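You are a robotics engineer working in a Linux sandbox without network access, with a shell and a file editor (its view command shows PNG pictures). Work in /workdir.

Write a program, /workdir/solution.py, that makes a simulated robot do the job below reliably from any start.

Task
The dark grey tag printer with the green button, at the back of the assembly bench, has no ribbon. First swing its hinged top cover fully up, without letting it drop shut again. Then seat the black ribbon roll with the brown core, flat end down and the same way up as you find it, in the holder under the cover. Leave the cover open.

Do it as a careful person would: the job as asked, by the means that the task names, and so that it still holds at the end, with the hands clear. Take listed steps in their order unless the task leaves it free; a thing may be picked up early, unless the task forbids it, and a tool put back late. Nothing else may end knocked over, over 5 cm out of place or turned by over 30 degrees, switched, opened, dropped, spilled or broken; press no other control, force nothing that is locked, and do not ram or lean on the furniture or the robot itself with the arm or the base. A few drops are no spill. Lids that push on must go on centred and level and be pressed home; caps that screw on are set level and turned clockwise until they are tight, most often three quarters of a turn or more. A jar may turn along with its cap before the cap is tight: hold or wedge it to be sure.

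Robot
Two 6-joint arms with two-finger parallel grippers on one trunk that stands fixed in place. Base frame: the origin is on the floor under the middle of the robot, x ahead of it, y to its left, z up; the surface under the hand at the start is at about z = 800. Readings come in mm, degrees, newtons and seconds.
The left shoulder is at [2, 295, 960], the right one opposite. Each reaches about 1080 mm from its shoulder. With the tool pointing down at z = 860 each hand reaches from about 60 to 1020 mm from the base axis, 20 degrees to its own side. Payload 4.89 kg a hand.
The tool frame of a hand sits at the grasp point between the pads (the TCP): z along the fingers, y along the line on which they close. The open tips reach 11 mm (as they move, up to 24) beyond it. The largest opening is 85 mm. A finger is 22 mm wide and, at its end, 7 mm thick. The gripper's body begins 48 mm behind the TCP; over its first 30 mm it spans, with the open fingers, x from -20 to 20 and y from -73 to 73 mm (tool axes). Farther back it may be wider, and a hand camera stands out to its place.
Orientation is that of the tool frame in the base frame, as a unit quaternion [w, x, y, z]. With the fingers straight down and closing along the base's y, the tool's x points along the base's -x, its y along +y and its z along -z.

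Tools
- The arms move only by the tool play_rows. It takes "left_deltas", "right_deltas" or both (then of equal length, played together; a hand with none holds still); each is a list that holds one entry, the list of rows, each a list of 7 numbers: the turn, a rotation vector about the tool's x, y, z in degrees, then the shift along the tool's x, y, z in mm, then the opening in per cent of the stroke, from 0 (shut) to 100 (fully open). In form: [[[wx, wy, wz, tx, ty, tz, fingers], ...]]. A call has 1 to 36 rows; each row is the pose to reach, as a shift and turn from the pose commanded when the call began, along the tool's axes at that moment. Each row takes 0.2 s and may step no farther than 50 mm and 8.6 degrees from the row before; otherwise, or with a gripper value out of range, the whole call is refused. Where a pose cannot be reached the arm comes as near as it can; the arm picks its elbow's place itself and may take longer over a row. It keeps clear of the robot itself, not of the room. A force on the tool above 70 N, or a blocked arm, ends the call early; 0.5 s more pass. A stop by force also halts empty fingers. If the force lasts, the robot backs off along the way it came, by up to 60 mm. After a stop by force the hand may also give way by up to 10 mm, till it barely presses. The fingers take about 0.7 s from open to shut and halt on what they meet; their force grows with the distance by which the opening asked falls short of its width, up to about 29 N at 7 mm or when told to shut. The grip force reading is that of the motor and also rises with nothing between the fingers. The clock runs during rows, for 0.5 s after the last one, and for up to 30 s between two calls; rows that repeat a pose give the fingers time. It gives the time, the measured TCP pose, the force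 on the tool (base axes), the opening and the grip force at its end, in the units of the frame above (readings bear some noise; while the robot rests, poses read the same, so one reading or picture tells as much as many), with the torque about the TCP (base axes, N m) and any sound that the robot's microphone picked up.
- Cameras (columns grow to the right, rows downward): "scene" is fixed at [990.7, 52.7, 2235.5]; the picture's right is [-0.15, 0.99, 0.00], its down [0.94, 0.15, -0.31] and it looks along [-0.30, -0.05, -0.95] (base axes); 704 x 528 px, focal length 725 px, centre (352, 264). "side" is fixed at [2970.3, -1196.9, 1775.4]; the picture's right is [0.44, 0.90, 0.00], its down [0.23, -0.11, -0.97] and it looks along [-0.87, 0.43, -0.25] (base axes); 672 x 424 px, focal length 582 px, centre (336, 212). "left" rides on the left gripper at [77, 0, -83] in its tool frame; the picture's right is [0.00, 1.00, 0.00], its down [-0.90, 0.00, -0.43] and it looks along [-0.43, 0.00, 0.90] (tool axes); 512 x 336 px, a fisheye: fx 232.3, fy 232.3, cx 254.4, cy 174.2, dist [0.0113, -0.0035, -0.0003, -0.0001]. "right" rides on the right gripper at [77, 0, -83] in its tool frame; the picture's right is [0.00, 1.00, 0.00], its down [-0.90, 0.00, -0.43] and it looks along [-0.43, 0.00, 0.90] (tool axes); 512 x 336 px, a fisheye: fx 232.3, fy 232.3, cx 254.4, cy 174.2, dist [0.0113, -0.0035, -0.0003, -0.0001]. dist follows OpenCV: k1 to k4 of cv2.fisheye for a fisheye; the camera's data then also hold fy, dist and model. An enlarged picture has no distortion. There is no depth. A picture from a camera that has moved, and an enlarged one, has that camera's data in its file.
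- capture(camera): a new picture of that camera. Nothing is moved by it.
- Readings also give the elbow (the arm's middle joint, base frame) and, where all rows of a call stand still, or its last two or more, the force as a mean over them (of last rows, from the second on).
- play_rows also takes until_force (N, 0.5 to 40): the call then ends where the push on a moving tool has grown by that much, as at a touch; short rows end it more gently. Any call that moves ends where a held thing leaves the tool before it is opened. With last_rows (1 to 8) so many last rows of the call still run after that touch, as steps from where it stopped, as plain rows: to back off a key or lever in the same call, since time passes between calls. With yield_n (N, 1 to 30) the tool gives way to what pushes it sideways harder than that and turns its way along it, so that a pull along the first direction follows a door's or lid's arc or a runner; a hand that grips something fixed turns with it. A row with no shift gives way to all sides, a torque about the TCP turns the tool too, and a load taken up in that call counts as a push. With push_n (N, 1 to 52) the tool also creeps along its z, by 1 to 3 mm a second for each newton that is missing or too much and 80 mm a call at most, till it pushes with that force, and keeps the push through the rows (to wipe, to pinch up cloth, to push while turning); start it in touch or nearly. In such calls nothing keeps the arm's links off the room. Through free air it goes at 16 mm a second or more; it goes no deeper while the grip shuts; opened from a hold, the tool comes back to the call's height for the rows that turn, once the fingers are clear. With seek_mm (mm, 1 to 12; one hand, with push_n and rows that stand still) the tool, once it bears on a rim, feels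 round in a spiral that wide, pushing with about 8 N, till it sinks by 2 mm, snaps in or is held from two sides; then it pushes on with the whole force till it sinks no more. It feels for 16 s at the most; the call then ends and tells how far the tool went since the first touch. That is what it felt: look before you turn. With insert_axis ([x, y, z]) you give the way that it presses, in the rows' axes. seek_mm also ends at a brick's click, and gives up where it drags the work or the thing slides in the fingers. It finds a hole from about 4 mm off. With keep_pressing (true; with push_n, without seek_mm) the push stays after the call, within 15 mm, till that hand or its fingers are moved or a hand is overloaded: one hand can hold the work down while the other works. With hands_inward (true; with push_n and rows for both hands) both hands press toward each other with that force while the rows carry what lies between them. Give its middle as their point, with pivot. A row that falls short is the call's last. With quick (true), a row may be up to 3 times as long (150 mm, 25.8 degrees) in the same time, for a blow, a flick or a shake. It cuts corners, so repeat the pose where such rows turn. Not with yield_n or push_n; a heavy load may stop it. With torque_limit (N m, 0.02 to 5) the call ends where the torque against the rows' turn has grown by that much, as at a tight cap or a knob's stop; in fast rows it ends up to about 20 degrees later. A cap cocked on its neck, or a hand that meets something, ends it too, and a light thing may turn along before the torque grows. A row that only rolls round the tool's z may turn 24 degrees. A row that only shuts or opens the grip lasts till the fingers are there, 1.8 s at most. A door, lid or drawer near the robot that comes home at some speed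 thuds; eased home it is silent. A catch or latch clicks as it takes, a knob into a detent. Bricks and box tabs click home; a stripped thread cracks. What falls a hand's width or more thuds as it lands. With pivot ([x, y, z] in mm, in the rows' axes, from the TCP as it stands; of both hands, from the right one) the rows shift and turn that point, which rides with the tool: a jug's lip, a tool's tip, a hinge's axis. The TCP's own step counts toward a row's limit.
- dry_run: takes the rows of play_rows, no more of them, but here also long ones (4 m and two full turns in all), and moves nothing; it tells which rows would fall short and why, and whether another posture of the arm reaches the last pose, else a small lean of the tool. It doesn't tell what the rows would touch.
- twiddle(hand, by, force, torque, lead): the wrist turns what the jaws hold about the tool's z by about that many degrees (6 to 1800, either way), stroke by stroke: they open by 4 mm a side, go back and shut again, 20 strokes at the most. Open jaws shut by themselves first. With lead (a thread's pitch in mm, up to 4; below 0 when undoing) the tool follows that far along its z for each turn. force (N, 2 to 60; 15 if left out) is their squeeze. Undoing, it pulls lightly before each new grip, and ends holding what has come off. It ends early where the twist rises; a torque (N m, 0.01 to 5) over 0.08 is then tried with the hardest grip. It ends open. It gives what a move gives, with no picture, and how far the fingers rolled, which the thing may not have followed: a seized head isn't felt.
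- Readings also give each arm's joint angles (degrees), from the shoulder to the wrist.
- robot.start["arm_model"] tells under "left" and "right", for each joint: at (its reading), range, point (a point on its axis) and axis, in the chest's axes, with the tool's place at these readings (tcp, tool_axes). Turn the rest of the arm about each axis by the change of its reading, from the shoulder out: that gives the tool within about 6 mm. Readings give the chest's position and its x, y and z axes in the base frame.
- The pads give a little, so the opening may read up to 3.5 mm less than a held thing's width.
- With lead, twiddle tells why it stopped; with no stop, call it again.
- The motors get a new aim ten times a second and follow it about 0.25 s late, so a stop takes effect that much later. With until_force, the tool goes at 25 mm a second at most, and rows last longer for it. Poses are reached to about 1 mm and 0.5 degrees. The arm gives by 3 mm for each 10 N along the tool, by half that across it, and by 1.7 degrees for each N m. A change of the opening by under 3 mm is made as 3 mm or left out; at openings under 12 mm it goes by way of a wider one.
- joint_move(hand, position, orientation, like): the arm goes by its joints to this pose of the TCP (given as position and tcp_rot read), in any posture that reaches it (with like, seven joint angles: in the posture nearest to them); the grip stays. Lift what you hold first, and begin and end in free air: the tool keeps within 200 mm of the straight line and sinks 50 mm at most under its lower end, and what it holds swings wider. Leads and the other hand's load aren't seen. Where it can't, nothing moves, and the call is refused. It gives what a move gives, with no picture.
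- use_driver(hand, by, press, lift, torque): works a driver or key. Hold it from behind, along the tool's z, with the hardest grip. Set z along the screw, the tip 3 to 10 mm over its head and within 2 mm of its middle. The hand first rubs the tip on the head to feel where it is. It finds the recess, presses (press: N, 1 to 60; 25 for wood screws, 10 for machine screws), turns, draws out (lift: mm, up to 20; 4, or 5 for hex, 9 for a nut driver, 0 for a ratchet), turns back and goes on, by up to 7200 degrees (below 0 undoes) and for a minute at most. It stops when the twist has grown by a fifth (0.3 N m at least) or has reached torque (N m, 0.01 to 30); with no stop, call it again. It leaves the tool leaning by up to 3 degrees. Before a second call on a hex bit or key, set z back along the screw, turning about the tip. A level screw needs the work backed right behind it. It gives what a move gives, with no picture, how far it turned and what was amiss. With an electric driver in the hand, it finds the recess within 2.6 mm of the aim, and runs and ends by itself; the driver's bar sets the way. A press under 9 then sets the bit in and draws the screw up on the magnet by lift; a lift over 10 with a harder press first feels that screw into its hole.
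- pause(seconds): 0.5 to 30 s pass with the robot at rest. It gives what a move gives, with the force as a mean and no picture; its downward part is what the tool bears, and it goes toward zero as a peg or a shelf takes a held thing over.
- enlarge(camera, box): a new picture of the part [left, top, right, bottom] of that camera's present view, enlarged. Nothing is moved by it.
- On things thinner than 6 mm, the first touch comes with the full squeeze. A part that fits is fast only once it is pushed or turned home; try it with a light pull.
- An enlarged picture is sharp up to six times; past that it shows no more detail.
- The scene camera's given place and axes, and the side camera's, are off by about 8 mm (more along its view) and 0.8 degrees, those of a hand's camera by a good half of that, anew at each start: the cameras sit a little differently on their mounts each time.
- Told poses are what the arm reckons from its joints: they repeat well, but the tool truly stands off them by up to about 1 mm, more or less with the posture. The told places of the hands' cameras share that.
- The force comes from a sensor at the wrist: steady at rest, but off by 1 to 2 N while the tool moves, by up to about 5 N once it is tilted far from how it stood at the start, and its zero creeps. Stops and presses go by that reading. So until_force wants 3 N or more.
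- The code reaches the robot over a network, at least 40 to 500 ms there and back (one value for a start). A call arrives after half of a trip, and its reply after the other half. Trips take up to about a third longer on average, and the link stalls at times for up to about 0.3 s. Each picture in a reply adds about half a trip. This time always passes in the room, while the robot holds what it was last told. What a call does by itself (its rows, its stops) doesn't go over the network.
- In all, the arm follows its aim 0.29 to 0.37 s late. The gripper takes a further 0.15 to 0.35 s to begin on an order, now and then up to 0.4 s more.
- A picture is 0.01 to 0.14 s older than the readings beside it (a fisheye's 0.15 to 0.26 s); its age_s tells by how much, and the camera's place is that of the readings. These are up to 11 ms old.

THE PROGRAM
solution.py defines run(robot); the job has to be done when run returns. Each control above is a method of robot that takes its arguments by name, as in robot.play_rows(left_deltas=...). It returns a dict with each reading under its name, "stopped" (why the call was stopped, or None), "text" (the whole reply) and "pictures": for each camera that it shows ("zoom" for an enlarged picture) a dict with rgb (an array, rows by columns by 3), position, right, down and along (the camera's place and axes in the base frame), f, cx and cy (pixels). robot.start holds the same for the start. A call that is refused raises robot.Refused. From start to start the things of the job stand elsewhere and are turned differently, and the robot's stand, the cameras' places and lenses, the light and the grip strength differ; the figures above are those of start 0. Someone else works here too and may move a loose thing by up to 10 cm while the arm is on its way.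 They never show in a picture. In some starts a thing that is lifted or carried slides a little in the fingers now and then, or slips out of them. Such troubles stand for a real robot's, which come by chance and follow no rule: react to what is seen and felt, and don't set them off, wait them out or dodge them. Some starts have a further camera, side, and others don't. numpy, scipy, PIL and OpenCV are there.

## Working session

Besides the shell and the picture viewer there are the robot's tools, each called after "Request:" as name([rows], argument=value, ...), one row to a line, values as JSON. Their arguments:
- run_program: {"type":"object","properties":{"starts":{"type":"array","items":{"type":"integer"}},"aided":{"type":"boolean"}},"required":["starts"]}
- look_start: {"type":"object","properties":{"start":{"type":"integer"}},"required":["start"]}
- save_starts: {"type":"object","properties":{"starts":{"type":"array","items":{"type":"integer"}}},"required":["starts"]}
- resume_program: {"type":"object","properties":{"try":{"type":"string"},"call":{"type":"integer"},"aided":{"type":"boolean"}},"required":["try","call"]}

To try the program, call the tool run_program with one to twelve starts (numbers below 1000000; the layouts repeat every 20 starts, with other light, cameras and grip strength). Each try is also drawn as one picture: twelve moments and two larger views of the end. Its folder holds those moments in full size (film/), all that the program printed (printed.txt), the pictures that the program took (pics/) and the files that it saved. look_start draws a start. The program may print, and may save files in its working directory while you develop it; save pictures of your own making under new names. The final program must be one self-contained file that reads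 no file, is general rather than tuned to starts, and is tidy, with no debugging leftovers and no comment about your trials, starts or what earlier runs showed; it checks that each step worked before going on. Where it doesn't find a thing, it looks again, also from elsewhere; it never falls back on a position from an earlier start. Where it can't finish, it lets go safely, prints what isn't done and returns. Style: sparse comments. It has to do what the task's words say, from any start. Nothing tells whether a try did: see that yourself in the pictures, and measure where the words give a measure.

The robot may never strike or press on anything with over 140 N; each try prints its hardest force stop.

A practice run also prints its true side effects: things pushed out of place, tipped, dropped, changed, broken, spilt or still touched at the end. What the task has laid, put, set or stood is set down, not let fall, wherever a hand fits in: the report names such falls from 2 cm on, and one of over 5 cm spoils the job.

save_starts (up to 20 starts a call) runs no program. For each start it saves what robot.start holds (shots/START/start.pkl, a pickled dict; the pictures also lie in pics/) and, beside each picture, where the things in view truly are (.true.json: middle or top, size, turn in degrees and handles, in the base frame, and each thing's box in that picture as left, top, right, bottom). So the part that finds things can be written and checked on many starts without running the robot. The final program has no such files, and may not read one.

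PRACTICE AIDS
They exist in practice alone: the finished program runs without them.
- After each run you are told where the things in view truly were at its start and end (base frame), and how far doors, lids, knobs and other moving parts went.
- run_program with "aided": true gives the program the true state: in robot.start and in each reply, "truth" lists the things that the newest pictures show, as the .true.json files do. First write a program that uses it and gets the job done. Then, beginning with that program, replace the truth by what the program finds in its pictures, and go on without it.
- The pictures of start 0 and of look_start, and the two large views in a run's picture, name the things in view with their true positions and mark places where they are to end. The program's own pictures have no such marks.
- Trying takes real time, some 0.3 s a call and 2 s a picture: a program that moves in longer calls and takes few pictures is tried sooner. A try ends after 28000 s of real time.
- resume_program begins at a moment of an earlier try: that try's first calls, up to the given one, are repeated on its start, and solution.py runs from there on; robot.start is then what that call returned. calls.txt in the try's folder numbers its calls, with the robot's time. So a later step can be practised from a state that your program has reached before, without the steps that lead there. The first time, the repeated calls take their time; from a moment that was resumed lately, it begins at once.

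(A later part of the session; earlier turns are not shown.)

View /tmp/m.png

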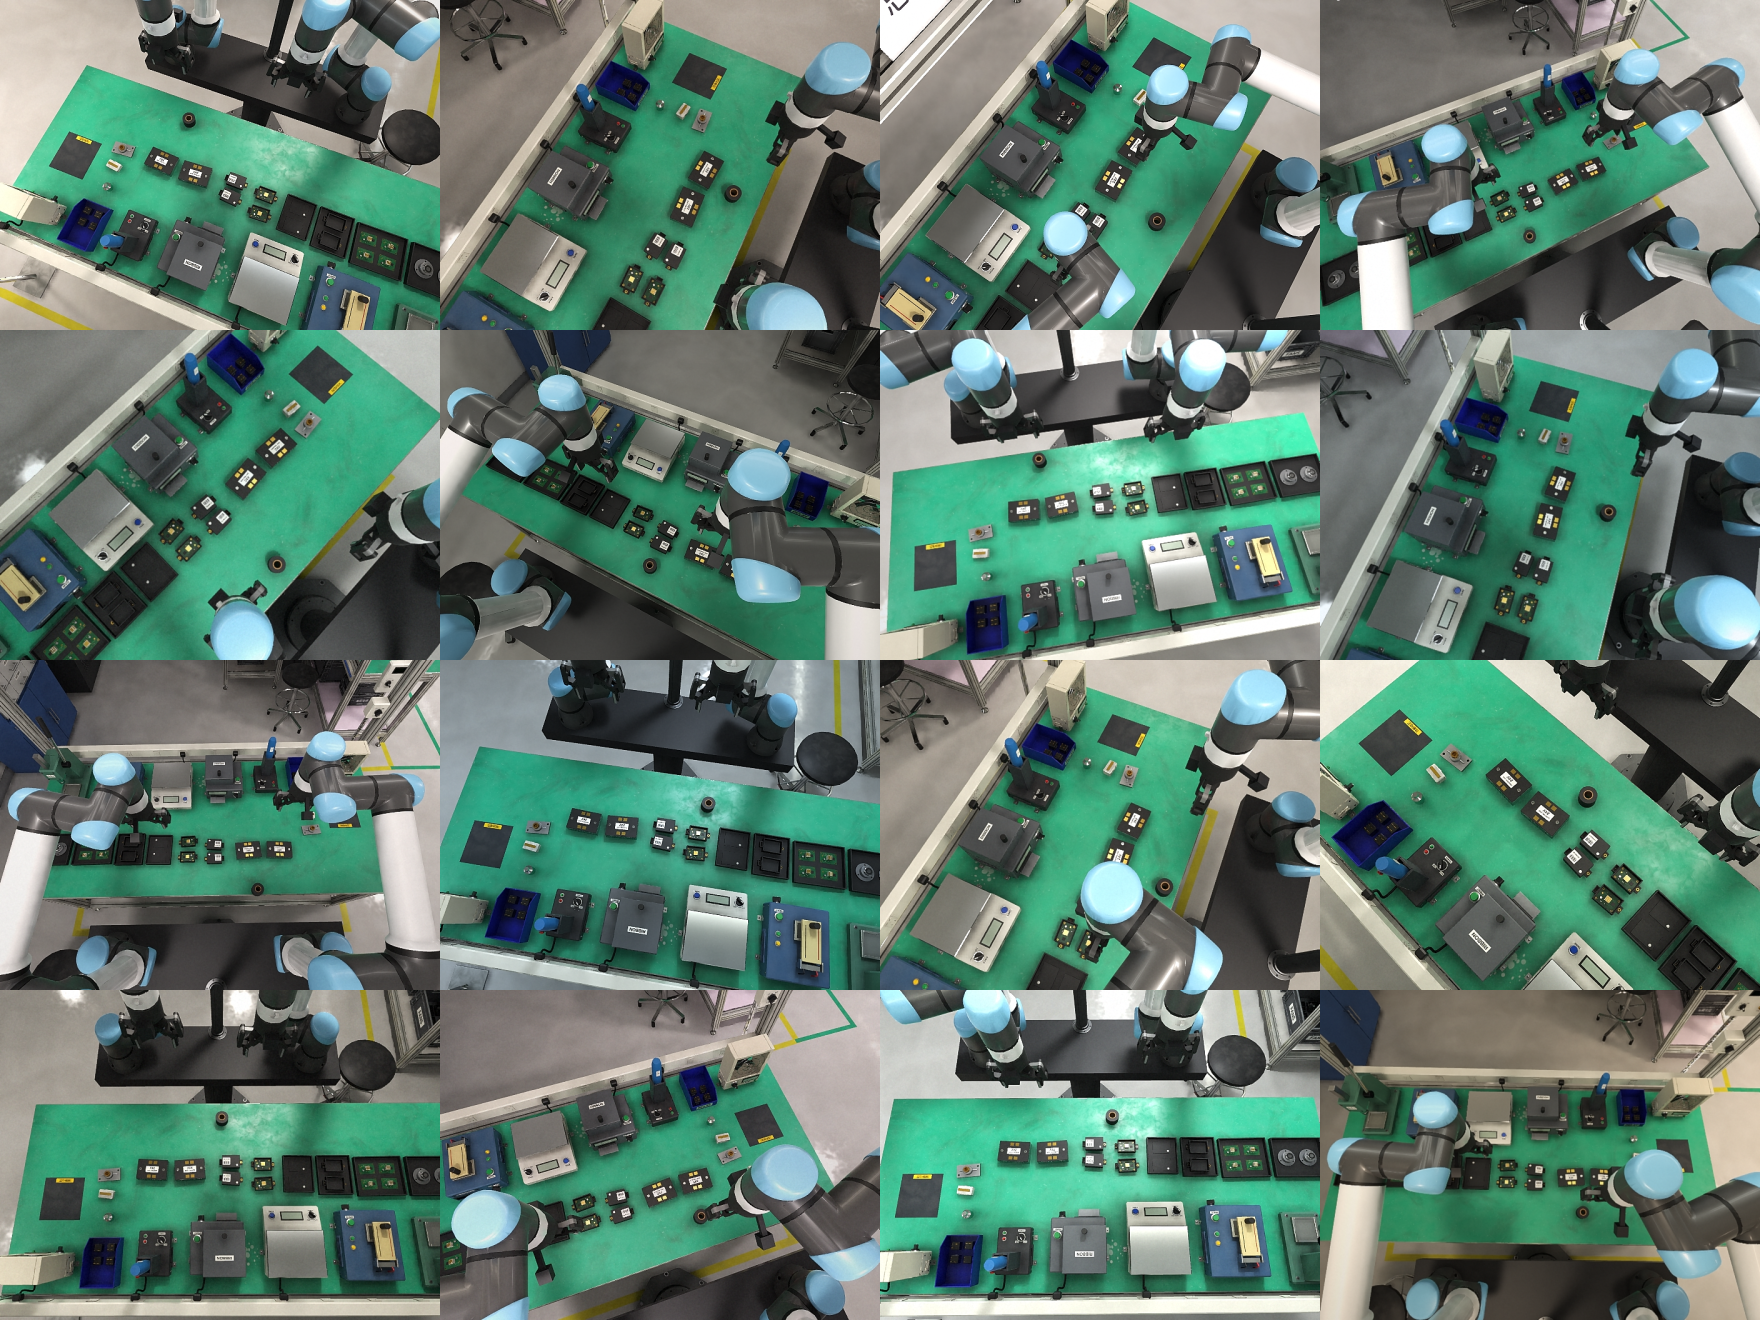

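```bash
mkdir -p /workdir/dev; cd /workdir/dev; cat > kin.py <<'EOF'
import pickle, numpy as np
from scipy.spatial.transform import Rotation as Rot
from scipy.optimize import least_squares
S=pickle.load(open('/workdir/shots/0/start.pkl','rb'))
def fk(m,q,pts=False):
    R=np.eye(3);t=np.zeros(3);P=[]
    for i in range(7):
        a=np.array(m['axis'][i]);p=np.array(m['point'][i])
        P.append(R@p+t+[0,0,960])
        if np.linalg.norm(a)<.5: continue
        Ri=Rot.from_rotvec(a/np.linalg.norm(a)*np.radians(q[i]-m['at'][i])).as_matrix()
        t=R@(p-Ri@p)+t;R=R@Ri
    p=R@np.array(m['tcp'])+t+[0,0,960];T=R@np.array(m['tool_axes']).T
    return (p,T,P) if pts else (p,T)
def tool(tilt,yaw=0,roll=0):
    return Rot.from_euler('ZY',[yaw,-tilt],degrees=True).as_matrix()@np.diag([-1.,1,-1])@Rot.from_euler('z',roll,degrees=True).as_matrix()
def ik(m,p,R,q0=None):
    idx=[0,1,3,4,5,6];q0=np.array(m['at'] if q0 is None else q0,float)
    lo=np.array(m['range'])[idx,0];hi=np.array(m['range'])[idx,1]
    def f(x):
        q=q0.copy();q[idx]=x;a,B=fk(m,q)
        return np.r_[a-p,300*Rot.from_matrix(B@R.T).as_rotvec()]
    r=least_squares(f,np.clip(q0[idx],lo+1e-3,hi-1e-3),bounds=(lo,hi))
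    q=q0.copy();q[idx]=r.x
    return q,np.linalg.norm(r.fun)
if __name__=='__main__':
    np.set_printoptions(precision=0,suppress=True,linewidth=150)
    m=S['arm_model']['left']
    for P in [(945,25,930),(945,25,1000),(945,-25,930),(890,25,972),(1060,25,1079),(1020,25,1110),(400,-200,825),(300,-200,825),(300,200,825)]:
        for tilt in (0,15,30,45,60,75,90):
            q,e=ik(m,np.array(P),tool(tilt))
            print(P,tilt,q,round(e,1))
EOF
python3 kin.py
```

```text
(945, 25, 930) 0 [16. 76.  0.  2. 84. 89. 16.] 51.8
(945, 25, 930) 15 [17. 77.  0.  2. 94. 94. 17.] 6.4
(945, 25, 930) 30 [ 18.  62.   0.  38. 129.  99.  16.] 0.0
(945, 25, 930) 45 [ 19.  60.   0.  52. 155. 104.  14.] 0.0
(945, 25, 930) 60 [ 20.  62.   0.  57. 178. 108.  11.] 0.0
(945, 25, 930) 75 [ 21.  69.   0.  55. 198. 110.   6.] 0.0
(945, 25, 930) 90 [ 21.  78.   0.  45. 214. 111.   0.] 0.0
(945, 25, 1000) 0 [15. 71.  0.  2. 81. 89. 15.] 66.0
(945, 25, 1000) 15 [17. 72.  0.  2. 91. 94. 16.] 20.1
(945, 25, 1000) 30 [ 18.  61.   0.  31. 120.  99.  16.] 0.0
(945, 25, 1000) 45 [ 19.  56.   0.  48. 147. 104.  14.] 0.0
(945, 25, 1000) 60 [ 20.  57.   0.  56. 171. 108.  11.] 0.0
(945, 25, 1000) 75 [ 21.  63.   0.  56. 193. 110.   6.] 0.0
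(945, 25, 1000) 90 [ 21.  71.   0.  49. 210. 111.   0.] 0.0
(945, -25, 930) 0 [18. 76.  0.  2. 86. 89. 18.] 67.8
(945, -25, 930) 15 [20. 77.  0.  2. 96. 95. 19.] 23.9
(945, -25, 930) 30 [ 21.  68.   0.  26. 122. 101.  19.] 0.0
(945, -25, 930) 45 [ 23.  64.   0.  43. 150. 106.  17.] 0.0
(945, -25, 930) 60 [ 24.  66.   0.  49. 173. 110.  12.] 0.0
(945, -25, 930) 75 [ 25.  73.   0.  46. 192. 114.   7.] 0.0
(945, -25, 930) 90 [ 25.  83.   0.  34. 207. 115.   0.] 0.0
(890, 25, 972) 0 [17. 72.  0.  2. 77. 90. 17.] 23.5
(890, 25, 972) 15 [ 18.  59.   0.  31. 104.  95.  18.] 0.0
(890, 25, 972) 30 [ 20.  51.   0.  52. 132. 100.  17.] 0.0
(890, 25, 972) 45 [ 21.  50.   0.  64. 157. 105.  15.] 0.0
(890, 25, 972) 60 [ 22.  53.   0.  69. 180. 109.  11.] 0.0
(890, 25, 972) 75 [ 23.  59.   0.  69. 202. 112.   6.] 0.0
(890, 25, 972) 90 [ 23.  68.   0.  62. 220. 113.   0.] 0.0
(1060, 25, 1079) 0 [13. 70.  0.  2. 91. 87. 13.] 162.6
(1060, 25, 1079) 15 [ 14.  71.   0.   2. 101.  91.  13.] 117.9
(1060, 25, 1079) 30 [ 15.  72.   0.   2. 111.  96.  12.] 76.7
(1060, 25, 1079) 45 [ 16.  75.   0.   2. 124. 100.  11.] 41.6
(1060, 25, 1079) 60 [ 17.  79.   0.   2. 140. 104.   9.] 17.6
(1060, 25, 1079) 75 [ 18.  83.   0.   2. 159. 107.   5.] 11.1
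(1060, 25, 1079) 90 [ 18.  87.   0.   2. 178. 106.   0.] 24.4
(1020, 25, 1110) 0 [13. 67.  0.  2. 86. 87. 14.] 144.2
(1020, 25, 1110) 15 [15. 68.  0.  2. 96. 92. 14.] 98.6
(1020, 25, 1110) 30 [ 16.  69.   0.   2. 106.  97.  13.] 55.8
(1020, 25, 1110) 45 [ 18.  72.   0.   2. 119. 102.  12.] 18.3
(1020, 25, 1110) 60 [ 19.  68.   0.  18. 145. 106.  10.] 0.0
(1020, 25, 1110) 75 [ 19.  69.   0.  25. 169. 109.   5.] 0.0
(1020, 25, 1110) 90 [ 19.  79.   0.  15. 184. 109.   0.] 0.0
(400, -200, 825) 0 [ 50.  40.   0.  85. 124.  90.  50.] 0.0
(400, -200, 825) 15 [ 55.  38.   0.  91. 138. 102.  54.] 0.0
(400, -200, 825) 30 [ 59.  40.   0.  95. 152. 115.  55.] 0.0
(400, -200, 825) 45 [ 63.  44.   0.  98. 167. 129.  54.] 0.0
(400, -200, 825) 60 [ 66.  52.   0.  97. 184. 142.  48.] 0.0
(400, -200, 825) 75 [ 68.  63.   0.  90. 207. 154.  33.] 0.0
(400, -200, 825) 90 [ 69.  76.   0.  73. 239. 159.   0.] 0.0
(300, -200, 825) 0 [ 57.  35.   0.  93. 128.  90.  57.] 0.0
(300, -200, 825) 15 [ 62.  35.   0.  98. 139. 103.  61.] 0.0
(300, -200, 825) 30 [ 67.  37.   0. 101. 150. 117.  64.] 0.0
(300, -200, 825) 45 [ 71.  41.   0. 102. 161. 132.  64.] 0.0
(300, -200, 825) 60 [ 75.  48.   0. 101. 174. 147.  61.] 0.0
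(300, -200, 825) 75 [ 77.  59.   0.  96. 195. 160.  48.] 0.0
(300, -200, 825) 90 [ 78.  76.   0.  75. 240. 168.   0.] 0.0
(300, 200, 825) 0 [ 18.  -5.   0. 148. 144.  90.  18.] 0.0
(300, 200, 825) 15 [ 23.  -4.   0. 157. 167.  96.  22.] 0.0
(300, 200, 825) 30 [ 29.  10.   0. 163. 200. 104.  26.] 0.0
(300, 200, 825) 45 [ 38.  37.   0. 164. 239. 116.  29.] 4.3
(300, 200, 825) 60 [ 45.  62.   0. 160. 272. 128.  27.] 0.0
(300, 200, 825) 75 [ 57.  65.   0. 150. 273. 146.  27.] 28.6
(300, 200, 825) 90 [ 65.  68.   0. 141. 273. 161.  24.] 68.8
```

```bash
cd /workdir/dev; cat > lib0.py <<'EOF'
import numpy as np, cv2, pickle
from scipy.spatial.transform import Rotation as Rot
np.set_printoptions(precision=1,suppress=True,linewidth=160)
def tool(tilt,yaw=0,roll=0):
    return Rot.from_euler('ZY',[yaw,-tilt],degrees=True).as_matrix()@np.diag([-1.,1,-1])@Rot.from_euler('z',roll,degrees=True).as_matrix()
def quat(q): return Rot.from_quat([q[1],q[2],q[3],q[0]]).as_matrix()
class Arm:
    def __init__(s,robot,side):
        s.r=robot;s.side=side;s.take(robot.start);s.cp,s.cR=s.p,s.R;s.open=min(100,s.gap/.85)
    def take(s,r):
        s.last=r;s.p=np.array(r[s.side+'_position']);s.R=quat(r[s.side+'_tcp_rot']);s.gap=r[s.side+'_finger_gap']
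        s.f=np.array(r[s.side+'_contact_force'])
    def play(s,poses,**kw):
        for i in range(0,len(poses),36):
            ch=poses[i:i+36]
            rows=[[*map(float,np.degrees(Rot.from_matrix(s.cR.T@R).as_rotvec())),*map(float,s.cR.T@(p-s.cp)),float(o)] for p,R,o in ch]
            r=s.r.play_rows(**{s.side+'_deltas':[rows]},**kw);s.take(r);s.open=ch[-1][2]
            print('t',r['time'],s.side,s.p,'err',s.p-ch[-1][0],'F',s.f,'T',r[s.side+'_wrist_torque'],'gap',s.gap,r[s.side+'_gripper_force'],r['stopped'],{k:v for k,v in r.items() if 'sound' in k or 'heard' in k})
            if r['stopped'] or np.linalg.norm(s.p-ch[-1][0])>15:
                s.cp,s.cR=s.p,s.R;print(r['text']);return r
            s.cp,s.cR=np.array(ch[-1][0],float),ch[-1][1]
        return r
    def go(s,p=None,R=None,o=None,step=35,turn=7,**kw):
        p=s.cp if p is None else np.array(p,float);R=s.cR if R is None else R;o=s.open if o is None else o
        w=Rot.from_matrix(s.cR.T@R).as_rotvec()
        n=int(max(1,np.ceil(np.linalg.norm(p-s.cp)/step),np.ceil(np.degrees(np.linalg.norm(w))/turn)))
        return s.play([(s.cp+(p-s.cp)*k/n,s.cR@Rot.from_rotvec(w*k/n).as_matrix(),o) for k in range(1,n+1)],**kw)
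def truth(r,name):
    for t in r.get('truth',[]):
        if t['name']==name: return t
EOF
cat lib0.py > ../solution.py; cat >> ../solution.py <<'EOF'
def run(robot):
    print(robot.start.get('truth'))
    L=Arm(robot,'left');R=Arm(robot,'right')
    R.go([400,-350,1250])
    r=L.go([700,25,1100],tool(30))
    print(r['text'], r.keys(), r['pictures'].keys())
    robot.capture(camera='left')
    z=robot.enlarge(camera='left',box=[156,60,356,240]);print({k:(v if k!='rgb' else v.shape) for k,v in z['pictures']['zoom'].items()})
    L.go([720,25,1000],tool(60))
    robot.enlarge(camera='left',box=[126,40,386,260])
    L.go([780,180,1020],tool(50,-55))
    robot.enlarge(camera='left',box=[126,40,386,260])
    L.go([800,25,1100],tool(10))
    robot.enlarge(camera='left',box=[126,40,386,260])
    L.go([500,200,1200],tool(0))
    robot.enlarge(camera='scene',box=[260,350,430,510])
    robot.enlarge(camera='side',box=[320,220,430,300])
EOF
```

```text
(no output)
```

Request:
run_program(starts=[0], aided=true)

```text
start 0: the program ran to its end; ended at 22 s after 13 calls; force stops 0; side effects: none; picture: runs/002_start0/film.png
truly, at the start (base frame, mm): tag printer lid middle [891.0, 25.0, 952.0], turned to -0.0 degrees (shut 0.0, open 100.0); ribbon roll middle [491.0, 18.0, 820.0], turned -69.0 degrees; tag printer ribbon seat top [895.0, 25.0, 903.0], turned -90.0 degrees; control unit lid middle [619.0, -204.0, 832.0], turned to -0.0 degrees (shut 0.0, open 110.0); control unit middle [620.0, -204.0, 815.0], turned -93.0 degrees; control unit lid middle [619.0, -54.0, 832.0], turned to -0.0 degrees (shut 0.0, open 110.0)
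truly, at the end (base frame, mm): tag printer lid middle [891.0, 25.0, 952.0], turned to -0.0 degrees (shut 0.0, open 100.0); ribbon roll middle [491.0, 18.0, 820.0], turned -69.0 degrees; tag printer ribbon seat top [895.0, 25.0, 903.0], turned -90.0 degrees; loaded housing middle [595.0, 241.0, 811.0], turned -90.0 degrees; circuit board middle [595.0, 241.0, 810.0], turned -90.0 degrees; sensor middle [585.0, 111.0, 812.0], turned -90.0 degrees; sensor middle [655.0, 111.0, 812.0], turned -94.0 degrees; control unit screw middle [617.0, -8.0, 841.0], slid to 0.0 (shut 0.0, open 6.0); loaded housing middle [675.0, 241.0, 811.0], turned -87.0 degrees; circuit board middle [675.0, 241.0, 810.0], turned -87.0 degrees; counting scale tare button middle [767.0, 205.0, 852.0], slid to -0.0 (shut 0.0, open 5.0); cover middle [599.0, 383.0, 805.0], turned -89.0 degrees
truly, parts that move: tag printer lid turns from 0 (shut) to 100 (open) degrees: -0 at the start, -0 to -0 on the way, -0 at the end; control unit lid turns from 0 (shut) to 110 (open) degrees: -0 at the start, -0 to -0 on the way, -0 at the end; control unit lid turns from 0 (shut) to 110 (open) degrees: -0 at the start, -0 to -0 on the way, -0 at the end; tag printer print button slides from 0 (shut) to 5 (open) mm: -0 at the start, -0 to -0 on the way, -0 at the end; tag printer power switch turns from 0 (shut) to 90 (open) degrees: 0 at the start, 0 to 0 on the way, 0 at the end; counting scale tare button slides from 0 (shut) to 5 (open) mm: -0 at the start, -0 to -0 on the way, -0 at the end; screwdriver direction switch slides from 0 (shut) to 10 (open) mm: -0 at the start, -0 to -0 on the way, -0 at the end; screwdriver charger power switch turns from 0 (shut) to 90 (open) degrees: 0 at the start, 0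 to 0 on the way, 0 at the end
: [620.0, -204.0, 815.0], 'size': [120.0, 80.0, 30.0], 'yaw': -93.0, 'tilt': 0, 'foot_top_z': [800.0, 830.0]}, {'name': 'control unit lid', 'centre': [619.0, -54.0, 832.0], 'handles': [[580.0, -57.0, 832.0]], 'moves': 'turns', 'axis': [-0.07, 1.0, 0.0], 'pivot': [660.0, -51.0, 831.0], 'now': -0.0, 'shut_open': [0.0, 110.0]}]
t 1.9 right [ 399.9 -349.7 1249.9] err [-0.1  0.3 -0.1] F [0.4 0.1 0.5] T [-0.01, 0.07, 0.01] gap 85.1 0.1 None {}
t 5.4 left [ 699.8   25.6 1099.8] err [-0.2  0.6 -0.2] F [-0.8 -0.9  0.2] T [0.1, -0.1, 0.06] gap 85.1 0.0 None {}
time: 5.4
left_position: [699.8, 25.6, 1099.8]
left_tcp_rot: [0.255, 0.0, 0.967, 0.001]
left_contact_force: [-0.8, -0.9, 0.2]
left_wrist_torque: [0.1, -0.1, 0.06]
left_finger_gap: 85.1
left_gripper_force: 0.0
left_joint angles: [25.3, 23.2, 0.0, 79.4, 129.8, 102.3, 22.4]
left_elbow: [209.1, 342.1, 1351.1]
right_position: [400.0, -349.8, 1249.7]
right_tcp_rot: [0.0, 0.001, 1.0, -0.001]
right_contact_force: [-0.3, -0.5, 0.3]
right_wrist_torque: [0.08, -0.04, 0.0]
right_finger_gap: 85.1
right_gripper_force: 0.0
right_joint angles: [-11.0, -20.4, 0.0, 90.5, 70.2, 90.1, -10.9]
right_elbow: [-83.9, -385.1, 1357.9]
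left joints allow a turn about the tool's z of: [190.0, -150.0]
chest position: [0.1, 0.1, 960.1]
chest axes: [[1.0, -0.0001, 0.0], [0.0001, 1.0, 0.0], [0.0, 0.0, 1.0]] dict_keys(['stopped', 'text', 'time', 'left_position', 'left_tcp_rot', 'left_contact_force', 'left_wrist_torque', 'left_finger_gap', 'left_gripper_force', 'left_joint angles', 'left_elbow', 'right_position', 'right_tcp_rot', 'right_contact_force', 'right_wrist_torque', 'right_finger_gap', 'right_gripper_force', 'right_joint angles', 'right_elbow', "left joints allow a turn about the tool's z of", 'chest position', 'chest axes', 'truth', 'pictures']) dict_keys([])
{'position': array([ 592.3,   25.6, 1135.1]), 'right': array([-0.,  1.,  0.]), 'down': array([ 0.6, -0. ,  0.8]), 'along': array([ 0.8,  0. , -0.6]), 'f': 510.4, 'cx': 251.1, 'cy': 323.0, 'age_s': 0.19, 'rgb': (512, 512, 3)}
t 9.1 left [ 719.7   25.3 1000.8] err [-0.3  0.3  0.8] F [-1.4 -1.2  1. ] T [0.1, 0.0, 0.11] gap 85.1 0.0 None {}
t 12.4 left [ 779.8  180.6 1019.7] err [-0.2  0.6 -0.3] F [-0.3 -1.5 -0.6] T [0.1, -0.03, 0.08] gap 85.1 0.1 None {}
t 16.2 left [ 799.6   25.  1100.2] err [-0.4  0.   0.2] F [-0.3 -0.5 -0.2] T [0.06, -0.04, 0.01] gap 85.1 0.0 None {}
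t 20.3 left [ 499.6  200.3 1200.2] err [-0.4  0.3  0.2] F [ 0.3 -0.2  0.9] T [0.02, 0.05, 0.0] gap 85.1 0.0 None {}
```

```bash
cd /workdir; ls runs/002_start0 runs/002_start0/pics; cat runs/002_start0/calls.txt | cut -c1-150; cat runs/002_start0/pics/*zoom*.json | head -c 1500; python3 -c "
import cv2,glob,numpy as np
fs=[f for f in sorted(glob.glob('runs/002_start0/pics/*.png')) if '/000' not in f]
ims=[]
for f in fs:
    i=cv2.imread(f);print(f,i.shape);c=np.zeros((520,520,3),np.uint8);c[:i.shape[0],:i.shape[1]]=i[:520,:520];ims.append(c)
while len(ims)%3: ims.append(ims[0]*0)
cv2.imwrite('/tmp/m.png',np.vstack([np.hstack(ims[k:k+3]) for k in range(0,len(ims),3)]))
"
```

```text
runs/002_start0:
calls.txt
film
film.png
pics
printed.txt
solution.py

runs/002_start0/pics:
000_left.json
000_left.png
000_right.json
000_right.png
000_scene.json
000_scene.png
000_side.json
000_side.png
004_left.json
004_left.png
005_zoom.json
005_zoom.png
007_zoom.json
007_zoom.png
010_zoom.json
010_zoom.png
012_zoom.json
012_zoom.png
015_zoom.json
015_zoom.png
016_zoom.json
016_zoom.png
1 1.9 s play_rows
2 5.4 s play_rows
3 5.9 s capture
4 6.8 s enlarge
5 9.1 s play_rows
6 9.5 s enlarge
7 12.4 s play_rows
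8 12.8 s enlarge
9 16.2 s play_rows
10 16.7 s enlarge
11 20.3 s play_rows
12 20.8 s enlarge
13 21.4 s enlarge
{"position": [592.3, 25.6, 1135.1], "right": [-0.0007, 1.0, 0.0005], "down": [0.5704, -0.0, 0.8214], "along": [0.8214, 0.001, -0.5704], "f": 510.4, "cx": 251.1, "cy": 323.0, "age_s": 0.19}{"position": [609.9, 26.1, 976.0], "right": [0.0026, 1.0, 0.0016], "down": [0.0781, -0.0018, 0.9969], "along": [0.9969, -0.0025, -0.0782], "f": 357.5, "cx": 251.8, "cy": 310.6, "age_s": 0.198}{"position": [715.3, 272.8, 1015.4], "right": [0.8174, 0.576, -0.0044], "down": [0.1482, -0.2029, 0.9679], "along": [0.5566, -0.7919, -0.2512], "f": 357.5, "cx": 251.8, "cy": 310.6, "age_s": 0.181}{"position": [709.7, 24.7, 1169.2], "right": [-0.0041, 1.0, -0.0013], "down": [0.8131, 0.004, 0.5822], "along": [0.5822, 0.0014, -0.8131], "f": 357.5, "cx": 251.8, "cy": 310.6, "age_s": 0.196}{"position": [990.7, 52.7, 2235.5], "right": [-0.1546, 0.988, 0.0], "down": [0.9409, 0.1472, -0.3051], "along": [-0.3015, -0.0472, -0.9523], "f": 2393.6, "cx": 375.1, "cy": -283.8, "age_s": 0.091}{"position": [2970.3, -1196.9, 1775.4], "right": [0.4417, 0.8972, 0.0], "down": [0.2254, -0.1109, -0.9679], "along": [-0.8684, 0.4275, -0.2512], "f": 3087.1, "cx": 129.3, "cy": -42.4, "age_s": 0.097}runs/002_start0/pics/004_left.png (336, 512, 3)
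runs/002_start0/pics/005_zoom.png (512, 512, 3)
runs/002_start0/pics/007_zoom.png (512, 512, 3)
runs/002_start0/pics/010_zoom.png (512, 512, 3)
runs/002_start0/pics/012_zoom.png (512, 512, 3)
runs/002_start0/pics/015_zoom.png (528, 704, 3)
runs/002_start0/pics/016_zoom.png (424, 672, 3)
```

View /tmp/m.png

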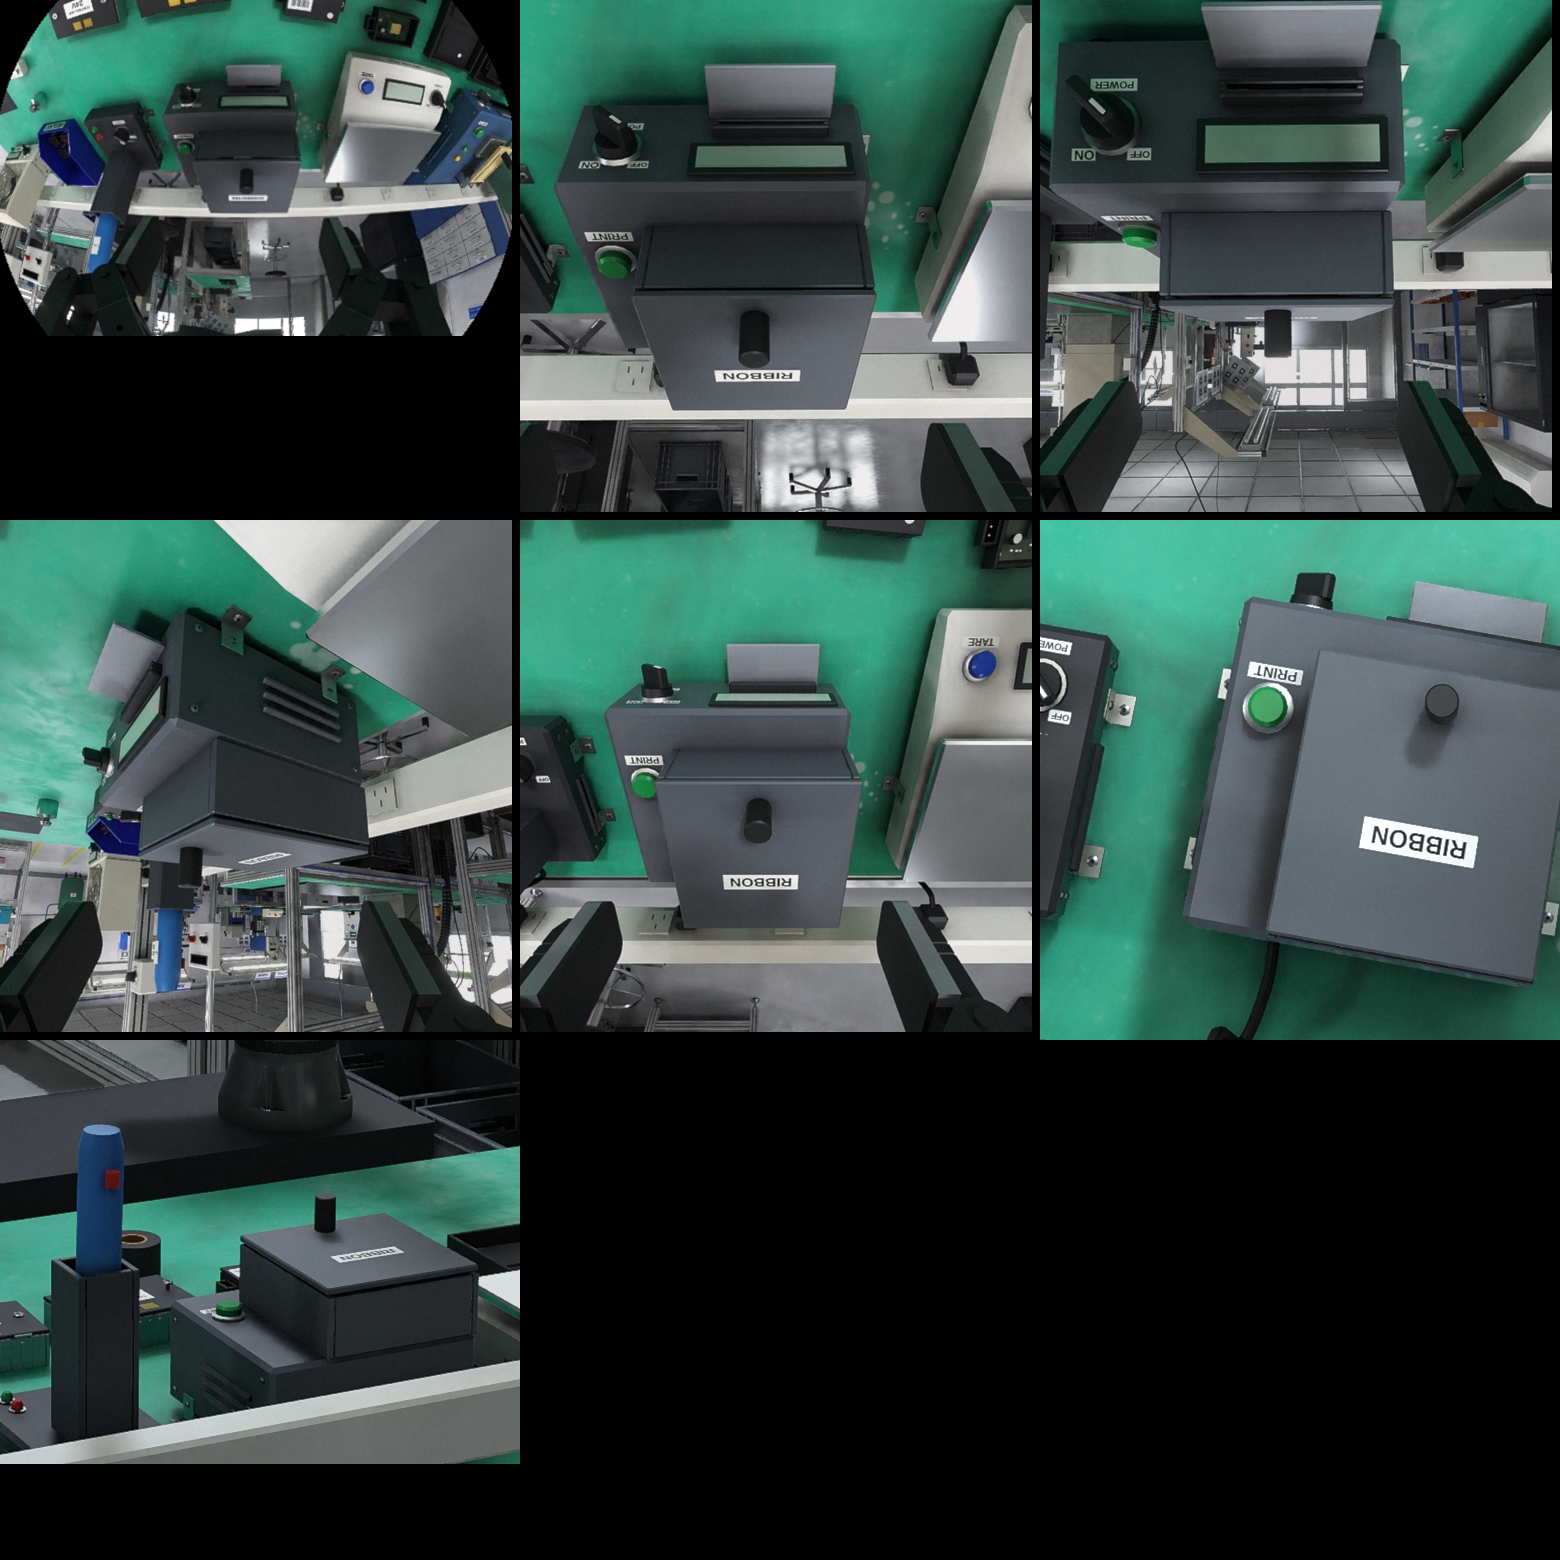

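```bash
cd /workdir/dev; cat > geo.py <<'EOF'
import json,cv2,numpy as np
np.set_printoptions(precision=1,suppress=True,linewidth=160)
def load(f):
    c=json.load(open(f.replace('.png','.json')))
    for k in('position','right','down','along'): c[k]=np.array(c[k],float)
    c['rgb']=cv2.imread(f)[...,::-1].copy();return c
def ray(c,u,v):
    x,y=(u-c['cx'])/c['f'],(v-c['cy'])/c['f']
    return c['right']*x+c['down']*y+c['along']
def hit(c,u,v,val,ax=2):
    d=ray(c,u,v);return c['position']+d*(val-c['position'][ax])/d[ax]
def tri(obs):
    A=0;b=0
    for c,u,v in obs:
        d=ray(c,u,v);d/=np.linalg.norm(d);M=np.eye(3)-np.outer(d,d);A=A+M;b=b+M@c['position']
    return np.linalg.solve(A,b)
EOF
python3 -c "
from geo import *
P='/workdir/runs/002_start0/pics/'
a,b,c,d=[load(P+n+'_zoom.png') for n in('005','007','010','012')]
print('lid FL',tri([(a,875-520,294),(b,1393-1040,305),(d,860-520,783-520)]))
print('lid FR',tri([(a,633-520,294),(b,1158-1040,305),(d,657-520,783-520)]))
for u,v in((684,927),(842,927)): print('back',hit(d,u-520,v-520,956))
print('knob top',tri([(a,755-520,353),(b,1278-1040,356),(d,758-520,831-520)]))
print('knob',hit(b,1265-1040,357,840,0),hit(b,1291-1040,357,840,0))
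print('label',hit(d,724-520,875-520,956),hit(d,797-520,889-520,956))
print('button',tri([(a,613-520,264),(b,1139-1040,240),(d,645-520,785-520)]))
print('body',tri([(a,556-520,184),(b,1050-1040,195),(d,607-520,714-520)]),tri([(a,867-520,183),(b,1402-1040,195),(d,850-520,714-520)]))
print('wall foot',tri([(a,650-520,225),(b,1163-1040,212),(d,670-520,752-520)]),tri([(a,864-520,225),(b,1391-1040,212),(d,850-520,752-520)]))
"
cat lib0.py > ../solution.py; cat >> ../solution.py <<'EOF'
def run(robot):
    L=Arm(robot,'left');R=Arm(robot,'right')
    lid=truth(robot.start,'tag printer lid');K=np.array(lid['handles'][0]);P=np.array(lid['pivot'])
    R.go([400,-350,1250])
    R.go([700,-200,1100],tool(45,45))
    T=tool(65)
    L.go(K-T[:,2]*70+[0,0,40],T,o=50)
    L.go(K+[0,0,2]-T[:,2]*50)
    robot.enlarge(camera='left',box=[126,76,386,336])
    L.go(K+[0,0,2],step=20)
    L.go(o=0)
    def at(a): return P+Rot.from_euler('y',a,degrees=True).apply(K+[0,0,2]-P)
    for a in (1,2,3,5,8,12):
        L.go(at(a),tool(65-a));r=robot.pause(seconds=0.5);print(a,r['left_contact_force'],r['left_wrist_torque'],truth(r,'tag printer lid'))
    r=robot.capture(camera='right');print(truth(r,'tag printer lid'))
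    r=L.go(o=50);print(r['text'])
    r=robot.pause(seconds=2);print(r['text'])
    r=robot.capture(camera='right');print(truth(r,'tag printer lid'))
EOF
```

```text
lid FL [822.5  85.  955.7]
lid FR [823.1 -53.3 955.3]
back [970.6 -54.3 956. ]
back [969.8  89.3 956. ]
knob top [839.6  16.6 986.2]
knob [840.    8.3 987.7] [840.   25.  987.7]
label [906.5 -13.2 956. ] [921.9  46.2 956. ]
button [850.8 -79.6 908. ]
body [ 793.6 -100.7  898.7] [792.9  83.1 899.3]
wall foot [826.2 -54.5 897.2] [825.2  86.7 897.9]
```

Request:
run_program(starts=[0], aided=true)

```text
start 0: the program ran to its end; ended at 39 s after 23 calls; force stops 0; side effects: none; picture: runs/003_start0/film.png
truly, at the start (base frame, mm): tag printer lid middle [891.0, 25.0, 952.0], turned to -0.0 degrees (shut 0.0, open 100.0); ribbon roll middle [491.0, 18.0, 820.0], turned -69.0 degrees; tag printer ribbon seat top [895.0, 25.0, 903.0], turned -90.0 degrees; control unit lid middle [619.0, -204.0, 832.0], turned to -0.0 degrees (shut 0.0, open 110.0); control unit middle [620.0, -204.0, 815.0], turned -93.0 degrees; control unit lid middle [619.0, -54.0, 832.0], turned to -0.0 degrees (shut 0.0, open 110.0)
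truly, at the end (base frame, mm): tag printer lid middle [892.0, 25.0, 966.0], turned to 10.1 degrees (shut 0.0, open 100.0); ribbon roll middle [491.0, 18.0, 820.0], turned -69.0 degrees; tag printer print button middle [850.0, -70.0, 902.0], slid to -0.0 (shut 0.0, open 5.0); tag printer power switch middle [778.0, -60.0, 860.0], turned to 0.0 degrees (shut 0.0, open 90.0); counting scale tare button middle [767.0, 205.0, 852.0], slid to -0.0 (shut 0.0, open 5.0); electric screwdriver middle [930.0, -228.0, 978.0], turned -90.0 degrees; screwdriver direction switch middle [952.0, -226.0, 1064.0], slid to -0.0 (shut 0.0, open 10.0); screwdriver charger power switch middle [855.0, -205.0, 862.0], turned to 0.0 degrees (shut 0.0, open 90.0); control unit screw middle [622.0, -158.0, 835.0], slid to 6.0 (shut 0.0, open 6.0); control unit screw middle [617.0, -8.0, 841.0], slid to 0.0 (shut 0.0, open 6.0); sensor middle [655.0, 111.0, 812.0], turned -94.0 degrees; control unit lid middle [619.0, -204.0, 832.0], turned to -0.0 degrees (shut 0.0, open 110.0); control unit screw middle [618.0, -250.0, 835.0], slid to 6.0 (shut 0.0, open 6.0); counting scale pan middle [900.0, 280.0, 877.0], slid to -0.0 (shut -1.0, open 9.0); control unit screw middle [623.0, -100.0, 841.0], slid to 0.0 (shut 0.0, open 6.0); control unit lid middle [619.0, -54.0, 832.0], turned to -0.0 degrees (shut 0.0, open 110.0)
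truly, parts that move: tag printer lid turns from 0 (shut) to 100 (open) degrees: -0 at the start, -0 to 10.1 on the way, 10.1 at the end; control unit lid turns from 0 (shut) to 110 (open) degrees: -0 at the start, -0 to -0 on the way, -0 at the end; control unit lid turns from 0 (shut) to 110 (open) degrees: -0 at the start, -0 to -0 on the way, -0 at the end; screwdriver direction switch slides from 0 (shut) to 10 (open) mm: -0 at the start, -0 to -0 on the way, -0 at the end; tag printer print button slides from 0 (shut) to 5 (open) mm: -0 at the start, -0 to -0 on the way, -0 at the end; screwdriver charger power switch turns from 0 (shut) to 90 (open) degrees: 0 at the start, 0 to 0 on the way, 0 at the end; tag printer power switch turns from 0 (shut) to 90 (open) degrees: 0 at the start, 0 to 0 on the way, 0 at the end; connector pin row slides from 0 (shut) to 6 (open) mm: 0 at the start, 0 to 0 on the way, 0 at the end
2.2 -6.1 -2.4] T [0.12, 0.1, 0.13] gap 16.3 29.2 None {}
12 [-2.5, -5.9, -2.6] [0.09, 0.02, 0.15] {'name': 'tag printer lid', 'centre': [892.0, 25.0, 966.0], 'handles': [[845.0, 25.0, 994.0]], 'moves': 'turns', 'axis': [0.0, 1.0, 0.0], 'pivot': [970.0, 25.0, 954.0], 'now': 10.1, 'shut_open': [0.0, 100.0]}
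{'name': 'tag printer lid', 'centre': [892.0, 25.0, 966.0], 'handles': [[845.0, 25.0, 994.0]], 'moves': 'turns', 'axis': [0.0, 1.0, 0.0], 'pivot': [970.0, 25.0, 954.0], 'now': 10.1, 'shut_open': [0.0, 100.0]}
t 35.0 left [846.5  24.1 998.6] err [-0.5 -0.9 -2. ] F [-1.3 -1.   0.1] T [0.11, -0.11, 0.07] gap 42.9 0.1 None {}
time: 35.0
left_position: [846.5, 24.1, 998.6]
left_tcp_rot: [0.444, 0.002, 0.896, -0.002]
left_contact_force: [-1.3, -1.0, 0.1]
left_mean force: [-1.28, -1.4, 0.19]
left_wrist_torque: [0.11, -0.11, 0.07]
left_finger_gap: 42.9
left_gripper_force: 0.1
left_joint angles: [22.8, 44.4, 0.0, 75.6, 170.5, 107.7, 14.2]
left_elbow: [331.0, 298.0, 1263.8]
right_position: [700.0, -199.8, 1100.0]
right_tcp_rot: [0.353, -0.354, 0.854, 0.146]
right_contact_force: [-0.3, -0.3, 0.8]
right_mean force: [-0.5, -0.3, 0.89]
right_wrist_torque: [-0.01, 0.05, 0.0]
right_finger_gap: 85.1
right_gripper_force: 0.1
right_joint angles: [-3.8, 9.6, 0.0, 104.9, 147.8, 57.9, -39.0]
right_elbow: [130.9, -418.1, 1379.1]
left joints allow a turn about the tool's z of: [190.0, -160.0]
chest position: [0.1, 0.1, 960.1]
chest axes: [[1.0, 0.0, 0.0], [0.0, 1.0, 0.0], [0.0, 0.0, 1.0]]
time: 37.9
left_position: [846.5, 24.1, 998.6]
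left_tcp_rot: [0.444, 0.002, 0.896, -0.002]
left_contact_force: [-1.2, -1.1, 0.1]
left_mean force: [-1.23, -1.05, 0.12]
left_wrist_torque: [0.11, -0.1, 0.07]
left_finger_gap: 42.9
left_gripper_force: 0.0
left_joint angles: [22.8, 44.4, 0.0, 75.6, 170.5, 107.7, 14.2]
left_elbow: [331.0, 298.0, 1263.8]
right_position: [700.0, -199.8, 1100.0]
right_tcp_rot: [0.353, -0.354, 0.854, 0.146]
right_contact_force: [-0.5, -0.3, 0.8]
right_mean force: [-0.49, -0.29, 0.89]
right_wrist_torque: [-0.01, 0.03, -0.01]
right_finger_gap: 85.1
right_gripper_force: 0.0
right_joint angles: [-3.8, 9.6, 0.0, 104.9, 147.8, 57.9, -39.0]
right_elbow: [130.9, -418.1, 1379.1]
chest position: [0.1, 0.1, 960.1]
chest axes: [[1.0, 0.0, 0.0], [0.0, 1.0, 0.0], [0.0, 0.0, 1.0]]
{'name': 'tag printer lid', 'centre': [892.0, 25.0, 966.0], 'handles': [[845.0, 25.0, 994.0]], 'moves': 'turns', 'axis': [0.0, 1.0, 0.0], 'pivot': [970.0, 25.0, 954.0], 'now': 10.1, 'shut_open': [0.0, 100.0]}
```

```bash
cd /workdir; head -24 runs/003_start0/printed.txt | cut -c1-200
```

```text
t 1.9 right [ 399.5 -349.9 1249.9] err [-0.5  0.1 -0.1] F [0.2 0.  0.8] T [0.01, 0.04, 0.0] gap 85.1 0.1 None {}
t 5.2 right [ 700.  -199.5 1100.3] err [0.  0.5 0.3] F [-0.9 -0.9  0.5] T [0.07, -0.04, 0.01] gap 85.1 0.2 None {}
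t 9.3 left [ 776.2   25.5 1041.7] err [-0.4  0.5  0.1] F [-0.9 -0.3  1. ] T [0.04, 0.06, -0.01] gap 42.4 0.0 None {}
t 11.1 left [794.7  25.3 995.3] err [0.  0.3 0.2] F [-1.7 -0.4  0.6] T [0.05, -0.03, 0.01] gap 42.4 0.0 None {}
t 13.4 left [839.5  25.  974.5] err [-0.5  0.   0.5] F [-1.1 -1.2  1.3] T [0.06, -0.11, 0.1] gap 42.4 0.3 None {}
t 15.3 left [840.4  24.1 975.3] err [ 0.4 -0.9  1.3] F [ 0.1 -5.9  3.3] T [0.08, -0.1, 0.2] gap 16.3 28.5 None {}
t 16.7 left [840.5  24.1 975.5] err [ 0.1 -0.9 -0.8] F [-0.9 -3.6 -0.5] T [0.12, -0.47, 0.08] gap 16.3 29.0 None {}
1 [-0.8, -3.6, -0.6] [0.13, -0.46, 0.05] {'name': 'tag printer lid', 'centre': [891.0, 25.0, 952.0], 'handles': [[840.0, 25.0, 972.0]], 'moves': 'turns', 'axis': [0.0, 1.0, 0.0], 'pivot': [970.0, 25.0
t 19.6 left [840.6  24.2 976. ] err [-0.2 -0.8 -2.5] F [-3.1 -3.7 -3.5] T [-0.04, -0.46, 0.07] gap 16.3 29.1 None {}
2 [-3.1, -3.6, -3.6] [-0.02, -0.43, 0.05] {'name': 'tag printer lid', 'centre': [891.0, 25.0, 952.0], 'handles': [[840.0, 25.0, 972.0]], 'moves': 'turns', 'axis': [0.0, 1.0, 0.0], 'pivot': [970.0, 25.
t 22.3 left [840.8  24.2 976.3] err [-0.4 -0.8 -4.5] F [-3.6 -3.9 -7.1] T [0.06, -0.34, 0.09] gap 16.3 29.1 None {}
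3 [-3.5, -4.1, -6.9] [0.08, -0.32, 0.12] {'name': 'tag printer lid', 'centre': [891.0, 25.0, 952.0], 'handles': [[840.0, 25.0, 972.0]], 'moves': 'turns', 'axis': [0.0, 1.0, 0.0], 'pivot': [970.0, 25.0
t 25.1 left [842.   24.2 982.5] err [-0.2 -0.8 -2.8] F [-1.6 -5.  -2.2] T [-0.01, -0.08, 0.18] gap 16.3 28.3 None {}
5 [-0.9, -4.6, -2.0] [-0.07, -0.1, -0.09] {'name': 'tag printer lid', 'centre': [891.0, 25.0, 956.0], 'handles': [[841.0, 25.0, 979.0]], 'moves': 'turns', 'axis': [0.0, 1.0, 0.0], 'pivot': [970.0, 25.
t 28.0 left [843.7  24.2 989.5] err [-0.3 -0.8 -2.4] F [-1.9 -5.4 -2.5] T [0.01, 0.0, 0.1] gap 16.3 28.6 None {}
8 [-2.5, -4.8, -1.8] [0.03, 0.02, 0.09] {'name': 'tag printer lid', 'centre': [891.0, 25.0, 960.0], 'handles': [[843.0, 25.0, 986.0]], 'moves': 'turns', 'axis': [0.0, 1.0, 0.0], 'pivot': [970.0, 25.0,
t 30.8 left [846.4  24.1 998.5] err [-0.6 -0.9 -2.1] F [-2.2 -6.1 -2.4] T [0.12, 0.1, 0.13] gap 16.3 29.2 None {}
12 [-2.5, -5.9, -2.6] [0.09, 0.02, 0.15] {'name': 'tag printer lid', 'centre': [892.0, 25.0, 966.0], 'handles': [[845.0, 25.0, 994.0]], 'moves': 'turns', 'axis': [0.0, 1.0, 0.0], 'pivot': [970.0, 25.0
{'name': 'tag printer lid', 'centre': [892.0, 25.0, 966.0], 'handles': [[845.0, 25.0, 994.0]], 'moves': 'turns', 'axis': [0.0, 1.0, 0.0], 'pivot': [970.0, 25.0, 954.0], 'now': 10.1, 'shut_open': [0.0,
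t 35.0 left [846.5  24.1 998.6] err [-0.5 -0.9 -2. ] F [-1.3 -1.   0.1] T [0.11, -0.11, 0.07] gap 42.9 0.1 None {}
time: 35.0
left_position: [846.5, 24.1, 998.6]
left_tcp_rot: [0.444, 0.002, 0.896, -0.002]
left_contact_force: [-1.3, -1.0, 0.1]
```

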